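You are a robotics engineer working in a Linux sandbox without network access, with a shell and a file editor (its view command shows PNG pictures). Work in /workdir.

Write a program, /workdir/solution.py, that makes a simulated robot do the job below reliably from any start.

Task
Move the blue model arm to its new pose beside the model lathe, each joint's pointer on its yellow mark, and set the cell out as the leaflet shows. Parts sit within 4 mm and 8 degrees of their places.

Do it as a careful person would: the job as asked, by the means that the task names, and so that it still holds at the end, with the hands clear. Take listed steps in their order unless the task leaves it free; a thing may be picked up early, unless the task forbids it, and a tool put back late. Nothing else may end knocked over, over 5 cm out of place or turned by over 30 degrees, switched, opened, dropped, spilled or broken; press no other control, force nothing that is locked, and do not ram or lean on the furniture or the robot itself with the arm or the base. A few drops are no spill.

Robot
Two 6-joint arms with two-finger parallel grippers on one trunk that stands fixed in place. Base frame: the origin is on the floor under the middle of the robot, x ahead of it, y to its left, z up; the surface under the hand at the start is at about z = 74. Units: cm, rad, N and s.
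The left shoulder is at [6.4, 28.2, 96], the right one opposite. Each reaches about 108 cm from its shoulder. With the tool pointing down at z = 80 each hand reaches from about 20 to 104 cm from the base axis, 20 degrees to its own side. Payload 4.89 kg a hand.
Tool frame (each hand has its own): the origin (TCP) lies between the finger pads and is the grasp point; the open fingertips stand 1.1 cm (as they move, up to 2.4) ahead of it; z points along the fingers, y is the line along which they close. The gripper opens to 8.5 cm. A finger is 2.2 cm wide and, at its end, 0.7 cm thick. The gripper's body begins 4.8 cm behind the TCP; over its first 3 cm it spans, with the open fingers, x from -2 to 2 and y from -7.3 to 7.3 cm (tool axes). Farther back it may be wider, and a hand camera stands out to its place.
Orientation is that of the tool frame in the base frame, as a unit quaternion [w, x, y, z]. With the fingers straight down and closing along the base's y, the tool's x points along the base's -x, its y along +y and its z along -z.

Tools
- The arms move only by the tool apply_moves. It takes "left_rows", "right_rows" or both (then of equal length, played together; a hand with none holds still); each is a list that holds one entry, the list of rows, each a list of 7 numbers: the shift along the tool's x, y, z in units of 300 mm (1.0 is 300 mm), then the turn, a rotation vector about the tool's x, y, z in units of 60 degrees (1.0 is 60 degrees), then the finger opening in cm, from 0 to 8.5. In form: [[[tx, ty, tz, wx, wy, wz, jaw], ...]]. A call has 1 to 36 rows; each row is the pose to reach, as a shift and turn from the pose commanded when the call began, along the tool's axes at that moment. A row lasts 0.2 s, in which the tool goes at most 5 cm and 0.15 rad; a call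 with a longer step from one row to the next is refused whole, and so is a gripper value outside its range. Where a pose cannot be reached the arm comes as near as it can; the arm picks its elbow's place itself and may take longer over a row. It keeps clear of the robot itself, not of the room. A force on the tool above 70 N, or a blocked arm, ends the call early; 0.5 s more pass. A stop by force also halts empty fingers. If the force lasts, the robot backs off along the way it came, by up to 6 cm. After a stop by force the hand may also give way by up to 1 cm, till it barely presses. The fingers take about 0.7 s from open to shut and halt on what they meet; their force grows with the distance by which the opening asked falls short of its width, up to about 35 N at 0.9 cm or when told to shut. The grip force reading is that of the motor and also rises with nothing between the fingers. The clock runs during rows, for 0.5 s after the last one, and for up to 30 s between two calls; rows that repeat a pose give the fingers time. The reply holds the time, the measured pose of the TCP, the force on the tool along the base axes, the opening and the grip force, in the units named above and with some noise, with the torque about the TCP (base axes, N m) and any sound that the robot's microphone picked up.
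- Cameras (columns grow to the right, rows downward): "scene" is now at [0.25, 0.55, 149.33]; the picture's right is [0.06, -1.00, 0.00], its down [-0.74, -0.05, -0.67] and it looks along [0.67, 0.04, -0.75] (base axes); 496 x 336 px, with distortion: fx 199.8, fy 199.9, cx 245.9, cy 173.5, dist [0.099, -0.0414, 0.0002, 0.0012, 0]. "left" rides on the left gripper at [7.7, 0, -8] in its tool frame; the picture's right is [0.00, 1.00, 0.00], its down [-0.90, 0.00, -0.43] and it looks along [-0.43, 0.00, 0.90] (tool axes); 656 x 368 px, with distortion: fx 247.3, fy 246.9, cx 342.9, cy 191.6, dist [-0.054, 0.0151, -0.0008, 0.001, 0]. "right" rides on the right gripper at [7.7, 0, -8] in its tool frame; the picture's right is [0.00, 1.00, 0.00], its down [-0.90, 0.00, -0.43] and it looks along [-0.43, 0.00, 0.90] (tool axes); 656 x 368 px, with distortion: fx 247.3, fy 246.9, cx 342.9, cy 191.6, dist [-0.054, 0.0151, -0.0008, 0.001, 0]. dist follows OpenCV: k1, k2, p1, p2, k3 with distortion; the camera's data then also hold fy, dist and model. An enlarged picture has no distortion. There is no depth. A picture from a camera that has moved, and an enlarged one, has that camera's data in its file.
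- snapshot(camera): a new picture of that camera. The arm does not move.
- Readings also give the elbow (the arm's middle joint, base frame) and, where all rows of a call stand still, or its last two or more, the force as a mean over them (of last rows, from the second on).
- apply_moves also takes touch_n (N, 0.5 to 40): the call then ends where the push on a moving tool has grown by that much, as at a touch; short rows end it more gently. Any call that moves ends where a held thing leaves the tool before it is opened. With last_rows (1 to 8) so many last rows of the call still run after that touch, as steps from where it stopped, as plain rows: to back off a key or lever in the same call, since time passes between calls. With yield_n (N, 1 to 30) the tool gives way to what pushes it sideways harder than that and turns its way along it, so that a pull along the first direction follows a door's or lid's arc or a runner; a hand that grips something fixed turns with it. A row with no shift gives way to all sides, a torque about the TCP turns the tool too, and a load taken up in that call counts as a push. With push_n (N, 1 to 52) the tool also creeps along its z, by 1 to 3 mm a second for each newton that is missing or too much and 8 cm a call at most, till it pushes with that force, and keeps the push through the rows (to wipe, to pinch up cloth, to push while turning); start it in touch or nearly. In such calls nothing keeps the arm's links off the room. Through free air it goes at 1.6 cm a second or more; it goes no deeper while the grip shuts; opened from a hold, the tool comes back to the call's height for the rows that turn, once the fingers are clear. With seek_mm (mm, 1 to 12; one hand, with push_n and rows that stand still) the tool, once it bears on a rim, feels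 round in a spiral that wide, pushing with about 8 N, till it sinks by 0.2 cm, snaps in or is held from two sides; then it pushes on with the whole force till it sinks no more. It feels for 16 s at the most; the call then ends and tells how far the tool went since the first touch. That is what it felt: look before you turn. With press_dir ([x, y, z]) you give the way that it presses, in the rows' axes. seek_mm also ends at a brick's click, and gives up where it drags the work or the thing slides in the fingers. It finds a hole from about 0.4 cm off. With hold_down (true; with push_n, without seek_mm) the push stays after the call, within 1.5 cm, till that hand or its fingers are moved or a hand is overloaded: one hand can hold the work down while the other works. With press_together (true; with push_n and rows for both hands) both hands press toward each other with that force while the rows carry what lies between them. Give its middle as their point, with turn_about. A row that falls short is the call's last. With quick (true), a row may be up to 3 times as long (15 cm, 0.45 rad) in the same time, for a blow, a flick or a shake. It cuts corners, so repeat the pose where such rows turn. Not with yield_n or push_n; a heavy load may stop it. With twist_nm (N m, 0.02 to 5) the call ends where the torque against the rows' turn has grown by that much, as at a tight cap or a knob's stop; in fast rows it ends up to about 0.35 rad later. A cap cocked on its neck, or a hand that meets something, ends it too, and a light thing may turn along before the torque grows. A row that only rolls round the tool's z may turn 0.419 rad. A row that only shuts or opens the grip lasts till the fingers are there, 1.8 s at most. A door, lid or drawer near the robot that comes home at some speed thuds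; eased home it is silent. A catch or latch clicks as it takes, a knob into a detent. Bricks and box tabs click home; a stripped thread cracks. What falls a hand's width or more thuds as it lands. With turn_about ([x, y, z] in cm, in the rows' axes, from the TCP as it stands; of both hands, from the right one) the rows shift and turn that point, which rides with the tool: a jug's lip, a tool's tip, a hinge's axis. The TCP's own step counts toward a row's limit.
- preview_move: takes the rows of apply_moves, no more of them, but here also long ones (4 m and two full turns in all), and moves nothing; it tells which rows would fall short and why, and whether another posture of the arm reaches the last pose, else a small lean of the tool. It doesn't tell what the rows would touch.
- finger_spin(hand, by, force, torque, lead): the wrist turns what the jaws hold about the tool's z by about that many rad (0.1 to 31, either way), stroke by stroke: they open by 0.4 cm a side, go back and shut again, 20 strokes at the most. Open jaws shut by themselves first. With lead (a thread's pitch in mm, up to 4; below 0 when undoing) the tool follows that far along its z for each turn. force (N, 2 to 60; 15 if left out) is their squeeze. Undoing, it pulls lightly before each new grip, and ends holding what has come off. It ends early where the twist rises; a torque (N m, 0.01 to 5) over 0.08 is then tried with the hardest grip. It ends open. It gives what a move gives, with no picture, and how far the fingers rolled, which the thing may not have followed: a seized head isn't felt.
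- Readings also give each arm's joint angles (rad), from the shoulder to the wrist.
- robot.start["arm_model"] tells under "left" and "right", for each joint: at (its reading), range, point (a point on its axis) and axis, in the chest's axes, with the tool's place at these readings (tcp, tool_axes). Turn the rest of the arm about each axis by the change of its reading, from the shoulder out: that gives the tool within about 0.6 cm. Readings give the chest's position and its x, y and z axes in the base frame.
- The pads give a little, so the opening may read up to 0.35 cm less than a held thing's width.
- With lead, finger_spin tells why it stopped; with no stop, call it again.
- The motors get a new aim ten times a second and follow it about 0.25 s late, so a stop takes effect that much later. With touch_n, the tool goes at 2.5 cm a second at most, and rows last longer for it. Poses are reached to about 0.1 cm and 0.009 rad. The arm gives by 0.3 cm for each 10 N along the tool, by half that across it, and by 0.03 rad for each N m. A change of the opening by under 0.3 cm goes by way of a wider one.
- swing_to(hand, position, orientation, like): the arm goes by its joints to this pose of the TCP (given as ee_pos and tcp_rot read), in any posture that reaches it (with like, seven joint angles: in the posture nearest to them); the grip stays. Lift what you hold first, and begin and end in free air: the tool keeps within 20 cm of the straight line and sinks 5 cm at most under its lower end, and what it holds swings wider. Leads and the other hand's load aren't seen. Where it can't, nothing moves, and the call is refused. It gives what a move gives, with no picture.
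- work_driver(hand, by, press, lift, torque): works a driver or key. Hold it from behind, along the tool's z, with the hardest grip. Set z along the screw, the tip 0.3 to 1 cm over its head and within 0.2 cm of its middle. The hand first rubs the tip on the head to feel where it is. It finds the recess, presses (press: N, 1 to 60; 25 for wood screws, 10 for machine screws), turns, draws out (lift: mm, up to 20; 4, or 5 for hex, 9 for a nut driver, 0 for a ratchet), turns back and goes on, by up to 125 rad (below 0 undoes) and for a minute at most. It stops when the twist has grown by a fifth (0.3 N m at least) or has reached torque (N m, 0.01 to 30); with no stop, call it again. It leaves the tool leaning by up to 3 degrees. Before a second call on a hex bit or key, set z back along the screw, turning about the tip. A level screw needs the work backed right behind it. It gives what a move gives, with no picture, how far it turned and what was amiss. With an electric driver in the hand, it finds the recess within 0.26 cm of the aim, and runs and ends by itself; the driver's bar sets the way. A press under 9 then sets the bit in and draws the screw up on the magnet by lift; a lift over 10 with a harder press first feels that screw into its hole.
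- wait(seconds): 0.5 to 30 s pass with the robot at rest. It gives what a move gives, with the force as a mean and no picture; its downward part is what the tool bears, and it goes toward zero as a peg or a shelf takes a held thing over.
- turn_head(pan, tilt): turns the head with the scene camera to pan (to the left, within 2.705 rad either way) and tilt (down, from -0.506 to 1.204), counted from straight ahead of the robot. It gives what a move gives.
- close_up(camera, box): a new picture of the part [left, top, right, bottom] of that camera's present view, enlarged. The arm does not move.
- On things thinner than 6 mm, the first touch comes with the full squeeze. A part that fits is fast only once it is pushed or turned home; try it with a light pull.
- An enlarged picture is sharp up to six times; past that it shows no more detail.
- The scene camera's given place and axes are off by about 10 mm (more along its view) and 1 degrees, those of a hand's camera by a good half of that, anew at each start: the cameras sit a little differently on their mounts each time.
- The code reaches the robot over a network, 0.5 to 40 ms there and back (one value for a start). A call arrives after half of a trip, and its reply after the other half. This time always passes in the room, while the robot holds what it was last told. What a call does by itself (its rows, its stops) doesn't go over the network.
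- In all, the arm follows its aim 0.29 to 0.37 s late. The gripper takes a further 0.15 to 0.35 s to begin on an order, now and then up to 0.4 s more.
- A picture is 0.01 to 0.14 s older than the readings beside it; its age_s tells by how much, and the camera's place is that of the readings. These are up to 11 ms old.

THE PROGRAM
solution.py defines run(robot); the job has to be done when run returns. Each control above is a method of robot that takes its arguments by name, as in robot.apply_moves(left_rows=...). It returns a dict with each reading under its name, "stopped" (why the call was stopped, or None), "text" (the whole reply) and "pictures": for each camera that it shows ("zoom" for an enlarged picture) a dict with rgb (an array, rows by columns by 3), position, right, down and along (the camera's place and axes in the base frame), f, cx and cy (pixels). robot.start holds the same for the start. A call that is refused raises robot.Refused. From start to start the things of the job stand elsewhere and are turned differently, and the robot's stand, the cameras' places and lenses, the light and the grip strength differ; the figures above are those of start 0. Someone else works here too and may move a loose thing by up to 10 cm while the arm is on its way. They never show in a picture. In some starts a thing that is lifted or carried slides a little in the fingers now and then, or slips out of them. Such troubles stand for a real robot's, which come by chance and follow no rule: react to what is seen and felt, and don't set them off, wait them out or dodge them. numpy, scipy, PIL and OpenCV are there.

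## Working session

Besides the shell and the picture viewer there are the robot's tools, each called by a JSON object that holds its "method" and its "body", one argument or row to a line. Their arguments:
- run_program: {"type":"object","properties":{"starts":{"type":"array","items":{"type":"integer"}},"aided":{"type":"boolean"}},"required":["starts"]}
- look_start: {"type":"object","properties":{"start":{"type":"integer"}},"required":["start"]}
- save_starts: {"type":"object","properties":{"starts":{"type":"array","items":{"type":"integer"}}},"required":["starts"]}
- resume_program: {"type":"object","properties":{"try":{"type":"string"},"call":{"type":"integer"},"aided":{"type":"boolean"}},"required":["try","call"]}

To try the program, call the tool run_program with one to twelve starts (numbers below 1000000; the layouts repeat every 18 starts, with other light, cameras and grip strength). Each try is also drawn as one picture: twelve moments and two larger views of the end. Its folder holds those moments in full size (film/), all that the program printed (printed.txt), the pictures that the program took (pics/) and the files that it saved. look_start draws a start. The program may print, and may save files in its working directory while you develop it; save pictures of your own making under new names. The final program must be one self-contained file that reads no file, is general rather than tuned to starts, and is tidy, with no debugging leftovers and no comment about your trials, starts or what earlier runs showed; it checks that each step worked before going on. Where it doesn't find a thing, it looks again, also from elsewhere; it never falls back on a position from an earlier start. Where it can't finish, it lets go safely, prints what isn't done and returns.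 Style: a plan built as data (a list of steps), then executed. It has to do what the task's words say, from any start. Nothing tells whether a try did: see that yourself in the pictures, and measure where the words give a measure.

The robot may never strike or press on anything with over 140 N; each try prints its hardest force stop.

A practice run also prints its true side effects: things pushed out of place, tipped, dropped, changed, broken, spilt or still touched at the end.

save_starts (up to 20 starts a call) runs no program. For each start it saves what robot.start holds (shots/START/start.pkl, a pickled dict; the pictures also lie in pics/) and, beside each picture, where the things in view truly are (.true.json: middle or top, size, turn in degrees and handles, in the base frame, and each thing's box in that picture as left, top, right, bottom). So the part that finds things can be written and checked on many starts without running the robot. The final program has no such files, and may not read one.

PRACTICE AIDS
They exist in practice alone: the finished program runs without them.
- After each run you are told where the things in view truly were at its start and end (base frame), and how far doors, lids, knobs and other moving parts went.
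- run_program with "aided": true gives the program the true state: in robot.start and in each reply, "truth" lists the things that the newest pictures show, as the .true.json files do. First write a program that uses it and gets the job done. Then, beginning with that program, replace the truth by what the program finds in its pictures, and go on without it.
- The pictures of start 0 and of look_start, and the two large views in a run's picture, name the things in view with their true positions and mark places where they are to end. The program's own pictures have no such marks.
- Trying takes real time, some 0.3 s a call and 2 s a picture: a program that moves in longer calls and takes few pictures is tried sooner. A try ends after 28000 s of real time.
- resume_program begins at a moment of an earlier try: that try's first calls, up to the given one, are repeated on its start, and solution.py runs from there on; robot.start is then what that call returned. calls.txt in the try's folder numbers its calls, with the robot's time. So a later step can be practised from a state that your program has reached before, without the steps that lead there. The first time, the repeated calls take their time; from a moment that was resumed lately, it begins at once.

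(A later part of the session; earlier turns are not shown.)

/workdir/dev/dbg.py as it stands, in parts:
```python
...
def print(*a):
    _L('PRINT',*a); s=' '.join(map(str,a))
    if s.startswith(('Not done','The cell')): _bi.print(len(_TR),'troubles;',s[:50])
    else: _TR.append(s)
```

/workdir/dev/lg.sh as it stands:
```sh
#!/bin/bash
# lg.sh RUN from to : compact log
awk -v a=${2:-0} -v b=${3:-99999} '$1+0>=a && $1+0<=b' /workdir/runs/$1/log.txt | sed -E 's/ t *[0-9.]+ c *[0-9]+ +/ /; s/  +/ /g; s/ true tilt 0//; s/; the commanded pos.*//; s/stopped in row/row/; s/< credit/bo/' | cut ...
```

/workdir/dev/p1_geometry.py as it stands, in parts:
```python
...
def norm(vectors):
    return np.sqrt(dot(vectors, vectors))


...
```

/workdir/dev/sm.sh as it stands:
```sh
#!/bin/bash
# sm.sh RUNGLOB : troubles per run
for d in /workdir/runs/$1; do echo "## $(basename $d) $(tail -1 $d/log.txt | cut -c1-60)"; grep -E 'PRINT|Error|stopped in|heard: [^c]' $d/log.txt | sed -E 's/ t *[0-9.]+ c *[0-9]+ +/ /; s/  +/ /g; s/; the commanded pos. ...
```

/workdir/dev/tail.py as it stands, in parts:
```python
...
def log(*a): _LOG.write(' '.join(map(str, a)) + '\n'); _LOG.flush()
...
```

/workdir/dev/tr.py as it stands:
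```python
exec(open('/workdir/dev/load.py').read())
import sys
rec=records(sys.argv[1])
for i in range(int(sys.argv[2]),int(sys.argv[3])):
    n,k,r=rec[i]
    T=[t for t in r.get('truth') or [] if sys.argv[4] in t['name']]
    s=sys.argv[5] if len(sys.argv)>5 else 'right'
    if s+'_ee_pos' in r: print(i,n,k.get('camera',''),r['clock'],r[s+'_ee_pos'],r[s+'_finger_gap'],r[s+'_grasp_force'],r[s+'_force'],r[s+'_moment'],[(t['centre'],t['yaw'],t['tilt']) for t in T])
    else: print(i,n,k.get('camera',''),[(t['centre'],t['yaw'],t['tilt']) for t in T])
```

{"method": "run_program", "body": {
  "starts": [2,4,6,8,9,11,14],
  "aided": true
}}

```text
start 2: the program ran to its end; ended at 1064 s after 457 calls; force stops 0; side effects: none; picture: runs/020_start2/film.png
truly, at the start (base frame, cm): model plinth middle [73.5, -37.5, 75.6], turned 132.0 degrees; model station middle [61.2, -47.4, 77.9], turned 22.0 degrees; model drilling machine middle [89.0, -46.3, 82.2], turned 41.0 degrees; model magazine middle [90.1, 21.2, 77.5], turned -66.0 degrees; model fence middle [80.7, 17.5, 79.0], turned -109.0 degrees; model fence middle [70.4, 30.9, 79.0], turned -106.0 degrees; blue model arm middle [71.0, -5.8, 76.3], turned 117.0 degrees; model wrist middle [68.9, -1.7, 84.0], turned to 15.0 degrees (shut -90.0, open 90.0); model forearm middle [71.5, -6.8, 87.9], turned to 60.0 degrees (shut -75.0, open 60.0); model upper arm middle [72.5, -8.7, 86.9], turned to -30.0 degrees (shut -60.0, open 75.0); model turret middle [71.0, -5.8, 80.3], turned to 0.0 degrees (shut -165.0, open 165.0)
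truly, at the end (base frame, cm): model plinth middle [66.6, -13.4, 76.8], turned -98.0 degrees; model station middle [61.2, -47.4, 77.9], turned 22.0 degrees; model drilling machine middle [89.0, -46.3, 82.2], turned 41.0 degrees; model magazine middle [90.1, 21.2, 77.5], turned -66.0 degrees; model fence middle [80.7, 17.5, 79.0], turned -109.0 degrees; model fence middle [70.4, 30.9, 79.0], turned -106.0 degrees; blue model arm middle [65.3, -17.9, 77.6], turned -129.0 degrees
truly, parts that move: model wrist turns from -90 (shut) to 90 (open) degrees: 15 at the start, 15 to 15.2 on the way, 15.1 at the end; model forearm turns from -75 (shut) to 60 (open) degrees: 60 at the start, 60 to 60 on the way, 60 at the end; model upper arm turns from -60 (shut) to 75 (open) degrees: -30 at the start, -42.2 to -28.9 on the way, -36.7 at the end; model turret turns from -165 (shut) to 165 (open) degrees: 0 at the start, -0.7 to 38.8 on the way, 17.2 at the end
9 troubles; Not done: find the parts; set the arm on the plint

start 4: the program ran to its end; ended at 996 s after 463 calls; force stops 0; side effects: none; picture: runs/020_start4/film.png
truly, at the start (base frame, cm): model plinth middle [53.0, -28.0, 75.6], turned 136.0 degrees; model station middle [50.2, -40.7, 77.9], turned -1.0 degrees; model drilling machine middle [73.7, -33.0, 82.2], turned -156.0 degrees; model magazine middle [56.5, 41.6, 77.5], turned -6.0 degrees; model fence middle [76.2, 28.9, 79.0], turned -103.0 degrees; model fence middle [57.6, 29.3, 79.0], turned -96.0 degrees; blue model arm middle [55.8, 9.5, 76.3], turned 157.0 degrees; model forearm middle [56.9, 9.1, 87.9], turned to 60.0 degrees (shut -75.0, open 60.0); model upper arm middle [58.9, 8.2, 86.9], turned to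 -30.0 degrees (shut -60.0, open 75.0); model wrist middle [51.6, 11.3, 84.0], turned to 15.0 degrees (shut -90.0, open 90.0); model turret middle [55.8, 9.5, 80.3], turned to 0.0 degrees (shut -165.0, open 165.0)
truly, at the end (base frame, cm): model plinth middle [55.5, -7.5, 76.8], turned -90.0 degrees; model station middle [61.5, -15.0, 79.1], turned -90.0 degrees; model drilling machine middle [72.8, -16.5, 83.4], turned -90.0 degrees; model magazine middle [53.5, 2.0, 78.7], turned -90.0 degrees; model fence middle [56.0, 19.3, 80.2], turned -90.0 degrees; model fence middle [56.0, -20.5, 80.2], turned 90.0 degrees; blue model arm middle [55.5, -7.5, 78.5], turned -90.0 degrees
truly, parts that move: model forearm turns from -75 (shut) to 60 (open) degrees: 60 at the start, 15.1 to 60 on the way, 15.5 at the end; model upper arm turns from -60 (shut) to 75 (open) degrees: -30 at the start, -30.2 to 30.6 on the way, 30.4 at the end; model wrist turns from -90 (shut) to 90 (open) degrees: 15 at the start, -47.3 to 15.1 on the way, -44.8 at the end; model turret turns from -165 (shut) to 165 (open) degrees: 0 at the start, -0.3 to 135.1 on the way, 135 at the end
0 troubles; The cell is set out.

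start 6: the program ran to its end; ended at 995 s after 497 calls; force stops 0; side effects: none; picture: runs/020_start6/film.png
truly, at the start (base frame, cm): model plinth middle [45.5, -46.1, 75.6], turned -91.0 degrees; model station middle [75.5, -41.8, 77.9], turned 66.0 degrees; model drilling machine middle [72.0, -33.0, 82.2], turned 91.0 degrees; model magazine middle [50.0, 30.3, 77.5], turned -140.0 degrees; model fence middle [57.2, 24.0, 79.0], turned -87.0 degrees; model fence middle [67.2, 32.5, 79.0], turned -94.0 degrees; blue model arm middle [41.5, 5.5, 75.7], turned 80.0 degrees; model forearm middle [38.6, 4.2, 86.9], turned to 60.0 degrees (shut -75.0, open 60.0); model wrist middle [40.5, 9.9, 83.5], turned to 15.0 degrees (shut -90.0, open 90.0); model upper arm middle [38.4, 2.1, 85.8], turned to -31.3 degrees (shut -60.0, open 75.0); model turret middle [40.6, 5.5, 79.6], turned to -0.2 degrees (shut -165.0, open 165.0); model leaflet middle [90.8, -3.9, 98.3], turned -89.0 degrees
truly, at the end (base frame, cm): model plinth middle [50.5, -12.5, 76.8], turned -90.0 degrees; model station middle [56.5, -20.0, 79.1], turned -90.0 degrees; model drilling machine middle [67.8, -21.5, 83.4], turned -90.0 degrees; model magazine middle [48.5, -3.0, 78.7], turned -90.0 degrees; model fence middle [51.0, -25.5, 80.2], turned -90.0 degrees; model fence middle [51.0, 14.3, 80.2], turned -90.0 degrees; blue model arm middle [50.5, -12.5, 78.5], turned -90.0 degrees
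truly, parts that move: model forearm turns from -75 (shut) to 60 (open) degrees: 60 at the start, 15.2 to 60 on the way, 15.9 at the end; model wrist turns from -90 (shut) to 90 (open) degrees: 15 at the start, -47.4 to 15.1 on the way, -44.8 at the end; model upper arm turns from -60 (shut) to 75 (open) degrees: -31.3 at the start, -31.6 to 30.6 on the way, 30.5 at the end; model turret turns from -165 (shut) to 165 (open) degrees: -0.2 at the start, -0.4 to 135 on the way, 135 at the end
0 troubles; The cell is set out.

start 8: the program ran to its end; ended at 1018 s after 477 calls; force stops 0; side effects: none; picture: runs/020_start8/film.png
truly, at the start (base frame, cm): model plinth middle [52.5, -31.2, 75.6], turned -178.0 degrees; model station middle [61.6, -24.8, 77.9], turned -49.0 degrees; model drilling machine middle [73.3, -25.2, 82.2], turned 8.0 degrees; model magazine middle [81.7, 31.5, 77.5], turned 150.0 degrees; model fence middle [57.6, 32.1, 79.0], turned -112.0 degrees; model fence middle [68.0, 45.6, 79.0], turned -96.0 degrees; blue model arm middle [65.9, 5.0, 76.3], turned -165.0 degrees; model forearm middle [67.0, 5.3, 87.9], turned to 60.0 degrees (shut -75.0, open 60.0); model upper arm middle [69.0, 5.9, 86.9], turned to -30.0 degrees (shut -60.0, open 75.0); model wrist middle [61.4, 3.8, 84.0], turned to 15.0 degrees (shut -90.0, open 90.0); model turret middle [65.9, 5.0, 80.3], turned to 0.0 degrees (shut -165.0, open 165.0); model leaflet middle [95.9, 5.0, 98.3], turned -90.0 degrees
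truly, at the end (base frame, cm): model plinth middle [55.5, -2.5, 76.8], turned -91.0 degrees; model station middle [61.5, -10.0, 79.1], turned -90.0 degrees; model drilling machine middle [72.8, -11.5, 83.4], turned -91.0 degrees; model magazine middle [53.5, 7.0, 78.7], turned 90.0 degrees; model fence middle [56.0, -15.5, 80.2], turned -90.0 degrees; model fence middle [56.0, 24.3, 80.2], turned -90.0 degrees; blue model arm middle [55.5, -2.5, 78.5], turned -91.0 degrees
truly, parts that move: model forearm turns from -75 (shut) to 60 (open) degrees: 60 at the start, 14.8 to 60 on the way, 15.4 at the end; model upper arm turns from -60 (shut) to 75 (open) degrees: -30 at the start, -30.2 to 30.7 on the way, 30.4 at the end; model wrist turns from -90 (shut) to 90 (open) degrees: 15 at the start, -46.5 to 15.9 on the way, -44.8 at the end; model turret turns from -165 (shut) to 165 (open) degrees: 0 at the start, -0.1 to 135.9 on the way, 135.5 at the end
0 troubles; The cell is set out.

start 9: the program ran to its end; ended at 943 s after 395 calls; force stops 0; side effects: model station broken; picture: runs/020_start9/film.png
truly, at the start (base frame, cm): model plinth middle [63.3, -40.2, 75.6], turned 147.0 degrees; model station middle [64.3, -24.3, 77.9], turned -148.0 degrees; model drilling machine middle [78.2, -25.5, 82.2], turned 101.0 degrees; model magazine middle [53.8, 32.9, 77.5], turned -97.0 degrees; model fence middle [64.5, 35.4, 79.0], turned -77.0 degrees; model fence middle [64.7, 46.0, 79.0], turned -119.0 degrees; blue model arm middle [60.2, -2.1, 76.3], turned -129.0 degrees; model forearm middle [60.9, -1.2, 87.9], turned to 60.0 degrees (shut -75.0, open 60.0); model upper arm middle [62.2, 0.4, 86.9], turned to -30.0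 degrees (shut -60.0, open 75.0); model wrist middle [57.3, -5.7, 84.0], turned to 15.0 degrees (shut -90.0, open 90.0); model turret middle [60.2, -2.1, 80.3], turned to 0.0 degrees (shut -165.0, open 165.0)
truly, at the end (base frame, cm): model plinth middle [55.5, -2.5, 76.8], turned -90.0 degrees; model station middle [-770.0, 49.7, -5996.1], turned -90.0 degrees; model drilling machine middle [78.2, -25.5, 82.2], turned 101.0 degrees; model magazine middle [53.8, 32.9, 77.5], turned -97.0 degrees; model fence middle [64.5, 35.4, 79.0], turned -77.0 degrees; model fence middle [64.7, 46.0, 79.0], turned -119.0 degrees; blue model arm middle [55.5, -2.5, 78.5], turned -91.0 degrees
truly, parts that move: model forearm turns from -75 (shut) to 60 (open) degrees: 60 at the start, 14.7 to 60 on the way, 15.5 at the end; model upper arm turns from -60 (shut) to 75 (open) degrees: -30 at the start, -30.3 to 31.7 on the way, 30.4 at the end; model wrist turns from -90 (shut) to 90 (open) degrees: 15 at the start, -47.3 to 15.1 on the way, -44.8 at the end; model turret turns from -165 (shut) to 165 (open) degrees: 0 at the start, -0.4 to 135.5 on the way, 135.2 at the end
4 troubles; Not done: find the parts; set the station on its p

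start 11: the program ran to its end; ended at 989 s after 472 calls; force stops 0; side effects: none; picture: runs/020_start11/film.png
truly, at the start (base frame, cm): model plinth middle [53.6, -32.1, 75.6], turned 73.0 degrees; model station middle [56.4, -22.1, 77.9], turned -84.0 degrees; model drilling machine middle [81.5, -22.5, 82.2], turned -116.0 degrees; model magazine middle [69.5, 52.0, 77.5], turned 43.0 degrees; model fence middle [61.8, 38.3, 79.0], turned -86.0 degrees; model fence middle [56.2, 47.6, 79.0], turned -97.0 degrees; blue model arm middle [61.0, 5.9, 76.3], turned -88.0 degrees; model upper arm middle [60.9, 9.2, 86.9], turned to -30.0 degrees (shut -60.0, open 75.0); model forearm middle [61.0, 7.1, 87.9], turned to 60.0 degrees (shut -75.0, open 60.0); model wrist middle [61.2, 1.4, 84.0], turned to 15.0 degrees (shut -90.0, open 90.0); model leaflet middle [90.7, 10.2, 98.3], turned -90.0 degrees; model turret middle [61.0, 5.9, 80.3], turned to 0.0 degrees (shut -165.0, open 165.0)
truly, at the end (base frame, cm): model plinth middle [50.5, 2.5, 76.8], turned -90.0 degrees; model station middle [56.5, -5.0, 79.1], turned -90.0 degrees; model drilling machine middle [67.8, -6.5, 83.4], turned -90.0 degrees; model magazine middle [48.5, 12.0, 78.7], turned 90.0 degrees; model fence middle [51.0, -10.5, 80.2], turned -90.0 degrees; model fence middle [51.0, 29.3, 80.2], turned -90.0 degrees; blue model arm middle [50.5, 2.5, 78.5], turned -91.0 degrees
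truly, parts that move: model upper arm turns from -60 (shut) to 75 (open) degrees: -30 at the start, -30.1 to 31 on the way, 30.4 at the end; model forearm turns from -75 (shut) to 60 (open) degrees: 60 at the start, 14.5 to 60 on the way, 15.4 at the end; model wrist turns from -90 (shut) to 90 (open) degrees: 15 at the start, -48.1 to 15.1 on the way, -44.8 at the end; model turret turns from -165 (shut) to 165 (open) degrees: 0 at the start, -0.1 to 135.6 on the way, 135.2 at the end
1 troubles; The cell is set out.

start 14: the program ran to its end; ended at 1013 s after 515 calls; force stops 0; side effects: none; picture: runs/020_start14/film.png
truly, at the start (base frame, cm): model plinth middle [64.5, -40.0, 75.6], turned -52.0 degrees; model station middle [69.9, -29.5, 77.9], turned -178.0 degrees; model drilling machine middle [81.5, -35.8, 82.2], turned -78.0 degrees; model magazine middle [75.9, 44.8, 77.5], turned -104.0 degrees; model fence middle [93.2, 29.2, 79.0], turned -125.0 degrees; model fence middle [78.7, 30.6, 79.0], turned -79.0 degrees; blue model arm middle [80.8, 12.9, 76.3], turned 85.0 degrees; model forearm middle [80.7, 11.8, 87.9], turned to 60.0 degrees (shut -75.0, open 60.0); model upper arm middle [80.6, 9.7, 86.9], turned to -30.0 degrees (shut -60.0, open 75.0); model wrist middle [81.2, 17.5, 84.0], turned to 15.0 degrees (shut -90.0, open 90.0); model turret middle [80.8, 12.9, 80.3], turned to 0.0 degrees (shut -165.0, open 165.0)
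truly, at the end (base frame, cm): model plinth middle [70.5, -7.5, 76.8], turned -90.0 degrees; model station middle [76.5, -15.0, 79.1], turned -90.0 degrees; model drilling machine middle [87.8, -16.5, 83.4], turned -90.0 degrees; model magazine middle [68.5, 2.0, 78.7], turned -90.0 degrees; model fence middle [71.0, 19.3, 80.2], turned -90.0 degrees; model fence middle [71.0, -20.5, 80.2], turned -90.0 degrees; blue model arm middle [70.5, -7.5, 78.5], turned -90.0 degrees
truly, parts that move: model forearm turns from -75 (shut) to 60 (open) degrees: 60 at the start, 15 to 60 on the way, 15.5 at the end; model upper arm turns from -60 (shut) to 75 (open) degrees: -30 at the start, -30.3 to 31.6 on the way, 30.3 at the end; model wrist turns from -90 (shut) to 90 (open) degrees: 15 at the start, -48 to 15.1 on the way, -44.8 at the end; model turret turns from -165 (shut) to 165 (open) degrees: 0 at the start, -0.4 to 135.1 on the way, 135 at the end
0 troubles; The cell is set out.
```

```bash
cd /workdir; dev/sm.sh '020_*'; python3 dev/slips.py '020_*'
```

```text
## 020_start11 real 938 cpu 114
 42 set the plinth on its pegs: the pictures do not show the plinth where it was
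 120 send right 5 {'push_n': 10, 'seek_mm': 4} False miss [ 0.01 0.01 -0.84] 0.5 F [-0.1 -0.2 -2.3] gap 5.62 row 5 (right hand): it sank and bears again, or is held from 
 472 The cell is set out.
## 020_start14 real 997 cpu 119
 515 The cell is set out.
## 020_start2 real 951 cpu 175
 63 send right 5 {'push_n': 10, 'seek_mm': 4} False miss [-0.04 0.03 -0.6 ] 0.1 F [-0.6 -0.2 2.4] gap 5.59 row 5 (right hand): it sank and bears again, or is held from tw
 137 turn the shoulder and the elbow to their marks: the pictures do not show the arm where it was
 159 set the arm on the plinth: the arm stands 1.8 cm and 17 degrees from where it was seen
 211 turn the shoulder and the elbow to their marks: the hand has no room to move the arm
 222 turn the shoulder and the elbow to their marks: the hand has no room to move the arm
 243 turn the shoulder and the elbow to their marks: the fingers closed to 2.1 cm on the arm, which is 1.6 cm wide
 337 set the arm on the plinth: a close look does not show the arm where it should be
 377 find the parts: no picture shows the arm
## 020_start4 real 982 cpu 117
 463 The cell is set out.
## 020_start6 real 929 cpu 104
 497 The cell is set out.
## 020_start8 real 997 cpu 137
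 477 The cell is set out.
## 020_start9 real 905 cpu 108
 274 set the station on its pegs: a close look does not show the station where it should be
 315 find the parts: no picture shows the station
 355 find the parts: no picture shows the station
 395 find the parts: no picture shows the station
 395 Not done: find the parts; set the station on its pegs; set the drill on its pegs; set the magazine on its pegs; set the right fence on its pegs; set the left fence o
/020_start4 294 magazi moved [ 0.2 -0.   2. ] tilt 0 0 gap 2.18 2.18 F 25.2 dt 2.5 held 8.8 foot 74.0 
/020_start4 399 fence moved [ 0.  -0.1  2.3] tilt 0 1 gap 0.56 0.62 F 24.7 dt 3.3 held 5.9 foot 74.0 
```

```bash
cd /workdir; W=220 dev/lg.sh 020_start9 238 275 | grep -v ' bo True' | grep -v 'follow_load same' | tail -22; python3 dev/tr.py 020_start9 262 272 station
```

```text
 257 < track station [24.56 -0.63 1.56] yaw -39.4 lean 0.3 ERR [ 0.03 -0.05 -0.04 -0.32]
 258 send right 9 {} True miss [ 0. -0.07 0.03] 0.5 F [ 0.2 -0.7 -1.5] gap 4.91 
 259 < track station [19.8 -1.54 2.37] yaw -19.8 lean 0.3 ERR [ 0.11 0. -0.03 0.24]
 260 send right 9 {} True miss [ 0.04 -0.06 -0.07] 0.1 F [0.5 0.4 0. ] gap 4.91 
 263 < track station [15.05 -2.41 3.04] yaw -0.0 lean 0.5 ERR [ 0.14 0.05 -0.06 0.03]
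 263 > set_down right
 264 send right 5 {} True miss [-0.03 -0.07 -0.07] 0.1 F [-0.2 -0.3 -1.1] gap 4.91 
 265 send right 10 {'touch_n': 8} False miss [-0.01 -0.06 0.3 ] 0.1 F [ 0.1 -0.2 0.4] gap 1.81 row 8 (right hand): the held thing left the tool
 265 < set_down off goal [ 0.05 -0.02 0. -0.09 0.11 -0.01]
 265 > release right
 267 > examine right station
 274 bo False sup 0.26 n 519 fill [-90.2 99.71]
 274 bo False sup 0.29 n 516 fill [-87.7 100. ]
 274 bo False sup 0.24 n 529 fill [-90.48 100.03]
 274 bo False sup 0.36 n 501 fill [-93.37 99.15]
 274 bo False sup 0.30 n 352 fill [-44.71 76.51]
 274 bo False sup 0.34 n 160 fill [ 1.8 37.23]
 274 TROUBLE in examine a close look does not show the station where it should be
 274 PRINT set the station on its pegs: a close look does not show the station where it should be
 274 > let_go
 274 === STEP find the parts
 274 > find_missing
262 close_up scene [([61.5, -10.1, 82.2], -90.0, 0)]
263 close_up left [([61.5, -10.1, 82.2], -90.0, 0)]
264 apply_moves  605.3 [61.56, -10.09, 82.74] 4.91 42.9 [-0.2, -0.3, -1.1] [-0.03, 0.02, 0.0] [([61.5, -10.1, 82.2], -90.0, 0)]
265 apply_moves  607.5 [61.58, -10.08, 79.7] 1.81 2.1 [0.1, -0.2, 0.4] [0.02, 0.01, -0.02] [([-770.0, 49.7, -5996.1], -90.0, 0)]
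266 apply_moves  610.4 [61.58, -10.08, 79.71] 7.03 0.0 [0.5, -0.5, -0.6] [0.01, 0.01, 0.02] [([-770.0, 49.7, -5996.1], -90.0, 0)]
267 apply_moves  613.4 [61.65, -10.07, 84.65] 7.03 0.1 [0.0, -0.1, 0.0] [-0.01, 0.0, 0.01] [([-770.0, 49.7, -5996.1], -90.0, 0)]
268 apply_moves  615.7 [53.29, -10.42, 98.27] 7.03 0.0 [0.2, 0.1, 0.3] [-0.01, 0.0, 0.01] [([-770.0, 49.7, -5996.1], -90.0, 0)]
269 apply_moves  617.7 [53.22, -10.43, 92.07] 7.03 0.0 [0.2, 1.0, 0.3] [0.01, 0.01, 0.0] [([-770.0, 49.7, -5996.1], -90.0, 0)]
270 close_up right [([-770.0, 49.7, -5996.1], -90.0, 0)]
271 apply_moves  619.2 [53.22, -10.43, 98.18] 7.03 0.1 [0.2, -0.4, -0.4] [-0.03, -0.03, -0.01] [([-770.0, 49.7, -5996.1], -90.0, 0)]
```

```bash
cd /workdir; W=190 dev/lg.sh 020_start2 98 140 | grep -v ' bo True' | grep -v 'follow_load same' | tail -42
```

```text
 98 send right 12 {} True miss [ 0.06 -0.09 0.03] 0.3 F [ 0.3 -0.1 -4.9] gap 2.12 
 99 < track arm [-1.86 -4.83 2.07] yaw -62.1 lean 0.2 [ 0. -30.04 59.9 15.01] ERR [ 0.02 0.03 -0.03 -0.11] trueJ [ 0.5 -30. 60. 15.1]
 100 send right 12 {} True miss [-0. 0. 0.12] 0.1 F [ 0.4 -1.1 -4.5] gap 2.12 
 101 < track arm [ 1.1 -5.97 3.72] yaw -31.7 lean 0.4 [ 0. -30.04 59.9 15.01] ERR [-0.03 0.08 0.02 0.21] trueJ [ 0.4 -30. 60. 15.1]
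 102 send right 12 {} True miss [-0.01 0.01 0.04] 0.6 F [-0.3 0.4 -5.4] gap 2.12 
 103 < track arm [ 3.5 -6.7 5.22] yaw -1.5 lean 0.6 [ 0. -30.04 59.9 15.01] ERR [-0.05 -0.02 0.02 0.48] trueJ [ 0.4 -30. 60. 15.1]
 104 send right 8 {} True miss [ 0.01 -0.09 0.1 ] 0.3 F [-0.4 -0.1 -3.4] gap 2.12 
 107 < track arm [ 7.66 -8.56 5.43] yaw -0.4 lean 0.4 [ 0. -30.04 59.9 15.01] ERR [-0.02 0.02 0.03 0.52] trueJ [ 0.3 -30. 60. 15.1]
 107 > set_down right
 108 send right 5 {} True miss [0.05 0.01 0.04] 0.3 F [-0.3 -0.4 -4.9] gap 2.12 
 109 send right 10 {'touch_n': 8} True miss [ 0.03 -0.06 0.32] 0.2 F [ 0. 3.4 -0.4] gap 2.12 
 109 < set_down off goal [ 0.05 0.02 0.01 -0.08 0.06 0.12]
 109 > release right
 111 > examine right arm
 116 < examine arm [ 7.53 -8.43 2.2 ] yaw -0.0 lean 0.0 [ -0.17 -29.71 59.67 16.12] ERR [ 0.01 0.04 0. -0.06] trueJ [ 0.3 -29.8 60. 15.1] seated (7.5, -8.5, 2.2) doubtful False
 116 === STEP read the yellow marks
 116 > read_marks
 119 < read_dial 0 None
 120 < read_dial 1 30.0
 121 < read_dial 2 15.0
 122 < read_dial 3 -45.0
 125 < read_dial 0 135.0
 125 === STEP turn the shoulder and the elbow to their marks
 125 > turn_joints [1, 2]
 125 > steady_base
 126 > grip left arm
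 132 < track arm [ 7.55 -8.39 2.17] yaw -0.0 lean 0.0 [ -0.17 -29.71 59.67 16.12] ERR [ 0.05 0.02 -0.03 -0.06] trueJ [ 0.3 -29.8 60. 15.1]
 134 send left 18 {'touch_n': 12} True miss [0.17 0.1 0.1 ] 0.2 F [ 0.5 -0.1 0.3] gap 8.02 
 137 bo False sup 0.71 n 444 fill [ 90.9 190.8]
 137 bo False sup 0.71 n 443 fill [ 92.72 190.8 ]
 137 bo False sup 0.72 n 441 fill [ 89.47 190.8 ]
 137 bo False sup 0.71 n 441 fill [ 90.36 190.8 ]
 137 < track None
 137 TROUBLE in grip the pictures do not show the arm where it was
 137 PRINT turn the shoulder and the elbow to their marks: the pictures do not show the arm where it was
 137 > let_go
 138 === STEP find the parts
 138 > find_missing
```

```bash
cd /workdir; python3 - <<'EOF'
import pickle,glob,numpy as np
def recs(d):
    f=open(d+'/rec.pkl','rb')
    while True:
        try: yield pickle.load(f)
        except Exception: return
for i,(n,k,r) in enumerate(recs('runs/020_start9')):
    if i==265: print(r['text'][:900])
    if 240<i<266 and n=='apply_moves': print(i,r['right_grasp_force'],r['right_finger_gap'],end='; ')
print()
for d in sorted(glob.glob('runs/01[69]_*')+glob.glob('runs/020_*')):
    out=[]; last={}
    for i,(n,k,r) in enumerate(recs(d)):
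        if n=='apply_moves':
            s='left' if 'left_rows' in k else 'right'; j=k[s+'_rows'][0][0][6]
            if j==0 and last.get(s,1)>0: out.append(f"{s[0]}{r[s+'_finger_gap']:.1f}:{r[s+'_grasp_force']:.0f}")
            last[s]=j
    print(d[-11:],*out)
EOF
```

```text
242 0.0 6.98; 243 0.1 6.98; 244 0.2 6.98; 246 0.1 6.98; 247 0.1 6.98; 249 43.4 4.91; 252 43.2 4.91; 256 43.0 4.91; 258 42.7 4.91; 260 43.3 4.91; 264 42.9 4.91; clock: 607.5
left_ee_pos: [34.16, 47.04, 110.01]
left_tcp_rot: [-0.001, 0.003, 1.0, 0.0]
left_force: [0.1, 0.1, 0.3]
left_moment: [0.01, -0.03, -0.01]
left_finger_gap: 8.02
left_grasp_force: 0.0
left_joint angles: [-0.663, -0.593, 0.0, 2.087, 1.492, 1.571, -0.67]
left_elbow: [-12.47, 26.76, 131.2]
right_ee_pos: [61.58, -10.08, 79.7]
right_tcp_rot: [-0.003, 0.001, 1.0, 0.002]
right_force: [0.1, -0.2, 0.4]
right_moment: [0.02, 0.01, -0.02]
right_finger_gap: 1.81
right_grasp_force: 2.1
right_joint angles: [0.309, 0.609, 0.0, 1.719, 2.325, 1.566, 0.311]
right_elbow: [28.8, -34.17, 130.78]
right joints allow a turn about the tool's z of: [2.618, -3.316]
chest position: [-0.01, -0.01, 95.99]
chest axes: [[1.0, 0.0, 0.0001], [0.0, 1.0, 0.0], [-0.0001, 0.0, 1.0]]
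head pan, tilt: [0.106, 0.833]
heard: crash
stopped in row 8 (right hand): the held thing left the tool; the commanded pose is now the
265 2.1 1.81; 
/016_start0 r5.6:35 r5.6:35 l2.1:34 l5.6:34 r1.6:35 r2.0:35 r2.1:35 r1.6:35
/016_start2 r5.6:21 r5.6:20 r2.1:20 l5.6:21 l5.6:21 l5.6:21 l5.6:21 l5.6:21 l5.6:21 l5.6:20 l5.6:20
/016_start3 l5.6:20 l2.1:20 l5.6:20 r1.6:20 r2.1:20 r1.6:20
/016_start4 r5.6:26 l5.6:25 r2.1:26 l5.6:26 r1.6:26 r2.1:26 r1.6:26 r4.9:26 r5.4:26 l2.2:26
/019_start0 r5.6:35 l2.1:35 l5.6:35 r1.6:35 r2.1:35 r2.1:35 r1.6:35 r4.9:34 r5.4:35 l2.2:35 l0.6:33 l0.6:32
/019_start2 r5.6:21 r2.0:21 l5.6:21 r1.6:21 r2.1:21 r2.1:21 r1.6:21 r4.9:21 r5.4:20
/019_start3 l5.6:20 l2.1:20 l5.6:20 r1.6:20 r2.1:19 r1.6:19 r4.9:20 r5.4:20 l2.2:20 l0.6:18 l0.6:18
/019_start5 r5.6:39 r2.1:39 l5.6:39 r1.6:39 r2.1:39 r1.6:39 r5.0:38 r5.4:39 r2.2:38 l0.5:36 l0.6:36
020_start11 l5.6:40 r5.6:40 l5.6:40 r1.6:41 r2.1:41 r1.6:41 l4.9:41 r5.4:41 l2.2:41 l0.5:39 l0.6:38
020_start14 r5.6:35 r5.6:34 l2.1:34 l5.6:35 r1.6:35 r2.1:34 r2.0:35 r1.9:35 r4.9:34 r5.4:35 l2.2:35 l0.6:33 l0.6:32
/020_start2 r5.6:20 r2.1:20 r2.1:21 l5.6:21 l5.6:20 l5.6:21 r2.1:21 r2.1:20 r2.1:21
/020_start4 l5.6:26 r2.1:26 l5.6:26 r1.6:26 r2.1:26 r1.6:26 r4.9:25 r5.4:26 l2.2:26 l0.5:24 l0.6:24
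/020_start6 r5.6:26 r2.1:27 l5.6:27 r1.6:26 r2.1:27 r1.6:26 r5.0:26 r5.4:27 r5.4:27 l2.1:27 l0.6:25 l0.6:25
/020_start8 l5.6:25 r5.6:24 l5.6:25 r1.6:25 r2.1:25 r1.6:25 l4.9:24 r5.4:24 l2.2:25 l0.5:23 l0.5:23
/020_start9 l2.1:44 r5.6:44 r2.1:44 l5.6:44 r1.6:44 r2.1:44 r1.6:44 r4.9:43
```

```bash
cd /workdir; W=170 dev/lg.sh 020_start2 140 250 | grep -v ' bo True' | grep -vE 'follow_load same|send right [0-9]+ \{\} True|> (review|let_go|release|set_out|perform|steady|turn_j|examine|find_m|carry_o)' | head -60
```

```text
 146 bo False sup 0.38 n 513 fill [188.54 161.93]
 146 bo False sup 0.38 n 514 fill [186.6 160.42]
 146 bo False sup 0.34 n 517 fill [230.51 169.66]
 146 bo False sup 0.38 n 527 fill [228.88 175.7 ]
 146 bo False sup 0.38 n 547 fill [230.3 162.16]
 146 === STEP set the arm on the plinth
 152 bo False sup 0.35 n 330 fill [ 98.5 129.12]
 152 bo False sup 0.39 n 380 fill [104.05 129.51]
 152 < examine arm [ 7.5 -7.84 0.89] yaw 28.3 lean 5.0 [ -0.17 -22.67 87.7 2.77] ERR [ 0.6 0.07 -1.31 28.28] trueJ [ 0.3 -29.8 60. 15.1] seated None doubtful True
 153 < next_carry [arm right g4 to [ 7.5 -8.5 2.2] 0 cost -2.4]
 153 > grip right arm
 157 bo False sup 0.39 n 166 fill [38.9 63.63]
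 157 bo False sup 0.40 n 165 fill [40.06 62.8 ]
 159 < track arm [ 7.73 -8.45 2.19] yaw 12.8 lean 4.6 [ -0.17 -22.67 87.7 2.77] ERR [-0.01 -0.16 -0.01 12.79] trueJ [ 0.3 -29.8 60. 15.1]
 159 TROUBLE in grip the arm stands 1.8 cm and 17 degrees from where it was seen
 159 PRINT set the arm on the plinth: the arm stands 1.8 cm and 17 degrees from where it was seen
 159 === STEP set the arm on the plinth
 166 < examine arm [ 7.51 -8.44 2.2 ] yaw 0.0 lean 0.0 [ -0.55 -29.45 86.49 17.48] ERR [ 0. 0.06 0. -0.06] trueJ [ 0.3 -29.8 60. 15.1] seated (7.5, -8.5, 2.2) doubtful Fa
 167 < next_carry [arm right g0 to [ 7.5 -8.5 2.2] 0 cost -2.9]
 167 > grip right arm
 173 < track arm [ 7.54 -8.5 2.2 ] yaw -0.6 lean 0.0 [ -0.55 -29.45 86.49 17.48] ERR [-0.06 0.04 0. -0.69] trueJ [ 0.3 -29.8 60. 15.1]
 175 send right 15 {'touch_n': 12} True miss [ 0.07 0.04 -0.13] 0.3 F [ 0.3 0.4 -0.7] gap 4.22 
 178 < track arm [ 7.53 -8.49 2.2 ] yaw -0.2 lean 0.0 [ -0.55 -29.45 86.49 17.48] ERR [-0.05 0.05 0. -0.29] trueJ [ 0.3 -29.8 60. 15.1]
 179 < grip gap 2.06
 183 < track arm [ 7.54 -8.48 2.2 ] yaw -0.1 lean 0.0 [ -0.55 -29.45 86.49 17.48] ERR [-0.04 0.04 0. -0.17] trueJ [ -0.6 -29.9 60. 15.1]
 187 < track arm [ 7.57 -8.53 5.33] yaw -0.1 lean 0.6 [ -0.55 -29.45 86.49 17.48] ERR [-0.09 0.01 0.03 -0.16] true tilt 1 trueJ [ -0.5 -29.9 60. 15.1]
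 191 < track arm [ 7.51 -8.5 5.17] yaw -0.1 lean 0.7 [ -0.55 -29.45 86.49 17.48] ERR [-0.06 -0.04 0.07 0.84] true tilt 1 trueJ [ -0.4 -29.9 60. 15.1]
 191 > set_down right
 193 send right 10 {'touch_n': 8} False miss [ 0.04 -0.08 0.4 ] 0.3 F [ 1. 0.8 -2.7] gap 2.06 row 8 (right hand): the force on the tool changed by as much as was asked
 193 < set_down off goal [ 0.1 0.07 0.1 0.25 -0.12 -0.17]
 200 < examine arm [ 7.46 -8.4 2.2 ] yaw 0.0 lean 0.0 [ -1.59 -29.78 86.66 17.03] ERR [-0.06 0.02 0. -0.06] trueJ [ -0.7 -29.9 60. 15.1] seated (7.5, -8.5, 2.2) doubtful 
 200 === STEP turn the shoulder and the elbow to their marks
 201 > grip left arm
 207 < track arm [ 7.49 -8.37 2.2 ] yaw 0.0 lean 0.0 [ -1.59 -29.78 86.66 17.03] ERR [-0.03 -0.01 -0. -0.06] trueJ [ -0.7 -29.9 60. 15.1]
 209 send left 18 {'touch_n': 12} True miss [-0.17 -0.06 0.08] 0.2 F [ 0.3 -0.2 0.1] gap 8.02 
 210 < track arm [ 7.5 -8.39 2.2 ] yaw 0.0 lean 0.0 [ -1.59 -29.78 86.66 17.03] ERR [-0.05 -0.03 0. -0.06] trueJ [ -0.7 -29.9 60. 15.1]
 211 < grip gap 5.58
 211 < joint_path [[ -1.59 -29.78 86.66 17.03] [ -1.59 30. 15. 17.03]]
 211 < best_lead None
 211 < best_lead None
 211 < best_lead None
 211 TROUBLE in turn_joints the hand has no room to move the arm
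 211 PRINT turn the shoulder and the elbow to their marks: the hand has no room to move the arm
 213 === STEP turn the shoulder and the elbow to their marks
 213 > grip left arm
 218 < track arm [ 7.53 -8.36 2.22] yaw 0.0 lean 0.0 [ -1.59 -29.78 86.66 17.03] ERR [0.08 0.05 0.02 0.94] trueJ [ -0.5 -30. 60. 15.1]
 220 send left 18 {'touch_n': 12} True miss [ 0.08 -0.03 -0. ] 0.1 F [ 0.1 0. -0.1] gap 8.11 
 221 < track arm [ 7.6 -8.34 2.22] yaw 0.0 lean 0.0 [ -1.59 -29.78 86.66 17.03] ERR [ 0.1 -0.03 0.02 0.94] trueJ [ -0.5 -30. 60. 15.1]
 222 < grip gap 5.61
 222 < joint_path [[ -1.59 -29.78 86.66 17.03] [ -1.59 30. 15. 17.03]]
 222 < best_lead None
 222 < best_lead None
 222 < best_lead None
 222 TROUBLE in turn_joints the hand has no room to move the arm
 222 PRINT turn the shoulder and the elbow to their marks: the hand has no room to move the arm
 224 === STEP turn the shoulder and the elbow to their marks
 224 > grip left arm
 227 < track arm [ 7.57 -8.23 2.24] yaw 0.0 lean 0.0 [ -1.59 -29.78 86.66 17.03] ERR [ 0.21 -0.1 0.04 -0.06] trueJ [ -0.5 -30. 60. 15.1]
 229 send left 18 {'touch_n': 12} True miss [-0.19 -0.03 -0.05] 0.1 F [0.1 0.3 0.8] gap 8.04 
 230 < track arm [ 7.62 -8.24 2.24] yaw 0.0 lean 0.0 [ -1.59 -29.78 86.66 17.03] ERR [ 0.2 -0.15 0.04 -0.06] trueJ [ -0.5 -30. 60. 15.1]
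```

```bash
cd /workdir; cat > dev/st.py <<'EOF'
import re,glob,sys,numpy as np,collections
G=collections.defaultdict(list)
for f in sorted(sum([glob.glob(f'/workdir/runs/{a}/log.txt') for a in sys.argv[1:]],[])):
    cr=[]; ctx=''
    for l in open(f):
        m=re.search(r'^ *(\d+) .*< credit (\w+) sup ([\d.]+) n (\d+) fill \[ *([-\d.]+) +([-\d.]+)',l)
        if m:
            if cr and cr[-1][0]<int(m[1])-2: cr=[]
            cr.append((int(m[1]),float(m[3]),float(m[5])/max(float(m[6]),1e-9),int(m[4]))); continue
        if '> ' in l: ctx=l.split('> ')[1].split()[0]+('L' if 'grip left arm' in l else '')
        m=re.search(r'< (track|examine) (\w+) .*ERR \[([^\]]*)\]',l)
        if m and cr:
            e=np.array(m[3].split(),float); ok=np.linalg.norm(e[:3])<0.4 and abs(e[3])<3
            if m[2]=='arm':
                a=re.findall(r'\[([^\]]*)\]',l); d=np.abs(np.array(a[1].split(),float)-np.array(a[3].split(),float))
                ok=ok and not (d>6).any()
            c=[x for x in cr if x[0]==cr[-1][0]]; b=max(c,key=lambda x:x[1]); G[m[1],m[2],bool(ok),'multi' if len(cr)>len(c) or (m[1]=='track' and len(c)>1) else ''].append(b[1:3]+(f[14:-8]+':'+str(b[0]),))
        elif '< track None' in l and cr:
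            b=max(cr,key=lambda x:x[1]); G['track','None',False,''].append(b[1:3]+(f[14:-8]+':'+str(b[0]),))
        if '< ' in l: cr=[]
for k in sorted(G):
    v=G[k]; s=np.array([x[:2] for x in v])
    print(*k,len(v),'sup',np.percentile(s[:,0],[0,5,50]).round(2),'fill',np.percentile(s[:,1],[0,5,50]).round(2),' '.join(f'{a:.2f}/{b:.1f}@{c[1:3]}_{c[9:]}' for a,b,c in sorted(v,reverse=not k[2])[:(0 if k[2] and s[:,0].min()>.75 else 3 if k[2] else 7)]))
EOF
python3 dev/st.py '019_*' '020_*'
```

```text
examine arm False  5 sup [0.52 0.53 0.76] fill [0.79 0.83 1.12] 0.85/1.3@20_2:301 0.76/1.4@20_2:200 0.76/1.1@20_2:166 0.56/1.0@20_2:262 0.52/0.8@20_2:152
examine arm True  73 sup [0.77 0.79 0.87] fill [1.18 1.25 1.39] 
examine drill True  19 sup [0.75 0.81 0.96] fill [0.1  0.11 0.27] 0.75/0.3@20_14:486 0.82/0.1@20_14:330 0.90/1.5@19_0:265
examine fence True  32 sup [0.91 0.92 0.97] fill [1.26 1.29 1.62] 
examine magazine True  13 sup [0.95 0.95 0.97] fill [1.44 1.44 1.52] 
examine plinth True  11 sup [0.93 0.95 0.99] fill [1.63 1.66 1.81] 
examine station True  18 sup [0.91 0.91 0.95] fill [0.06 0.07 0.61] 
track None False  6 sup [0.05 0.07 0.48] fill [-2.   -1.84 -0.45] 0.72/0.5@20_2:137 0.65/-0.5@19_5:78 0.60/-0.4@19_5:101 0.35/1.2@20_11:42 0.14/-1.4@19_0:40 0.05/-2.0@19_5:308
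track arm False  8 sup [0.75 0.76 0.82] fill [1.04 1.06 1.56] 0.89/1.9@20_6:85 0.84/1.9@20_6:88 0.83/1.1@20_2:210 0.82/1.0@20_2:221 0.81/1.8@20_6:92 0.79/1.2@20_2:230 0.77/1.5@20_2:227
track arm False multi 22 sup [0.47 0.55 0.69] fill [0.43 0.62 1.21] 0.86/1.3@19_2:99 0.76/1.3@20_2:309 0.74/1.4@20_2:173 0.73/1.3@20_2:327 0.72/1.2@20_2:314 0.71/1.2@20_2:319 0.70/1.5@20_2:178
track arm True  177 sup [0.75 0.77 0.84] fill [0.29 0.74 1.52] 0.75/1.6@19_5:121 0.76/0.7@19_5:169 0.76/0.9@20_14:181
track arm True multi 20 sup [0.58 0.65 0.76] fill [0.78 0.83 1.3 ] 0.58/0.8@19_0:137 0.65/0.8@19_2:133 0.73/1.3@20_11:109
track drill True  66 sup [0.77 0.8  0.92] fill [0.84 0.94 1.67] 
track drill True multi 3 sup [0.62 0.63 0.75] fill [1.4  1.42 1.6 ] 0.62/1.4@19_5:276 0.75/1.7@19_0:276 0.78/1.6@19_5:279
track fence True  178 sup [0.8  0.84 0.92] fill [0.85 1.16 1.56] 
track fence True multi 1 sup [0.85 0.85 0.85] fill [1.32 1.32 1.32] 
track magazine True  89 sup [0.81 0.84 0.95] fill [0.91 1.15 1.53] 
track magazine True multi 1 sup [0.83 0.83 0.83] fill [1.39 1.39 1.39] 
track plinth True  99 sup [0.76 0.85 0.96] fill [0.85 1.7  1.94] 
track plinth True multi 3 sup [0.72 0.72 0.75] fill [1.85 1.85 1.87] 0.72/1.9@20_9:104 0.75/1.9@19_2:55 0.75/1.9@19_3:53
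track station True  78 sup [0.77 0.82 0.96] fill [0.57 0.9  1.71] 
track station True multi 4 sup [0.74 0.75 0.81] fill [1.51 1.52 1.67] 0.74/1.8@19_3:215 0.79/1.5@19_3:219 0.83/1.5@19_0:242
```

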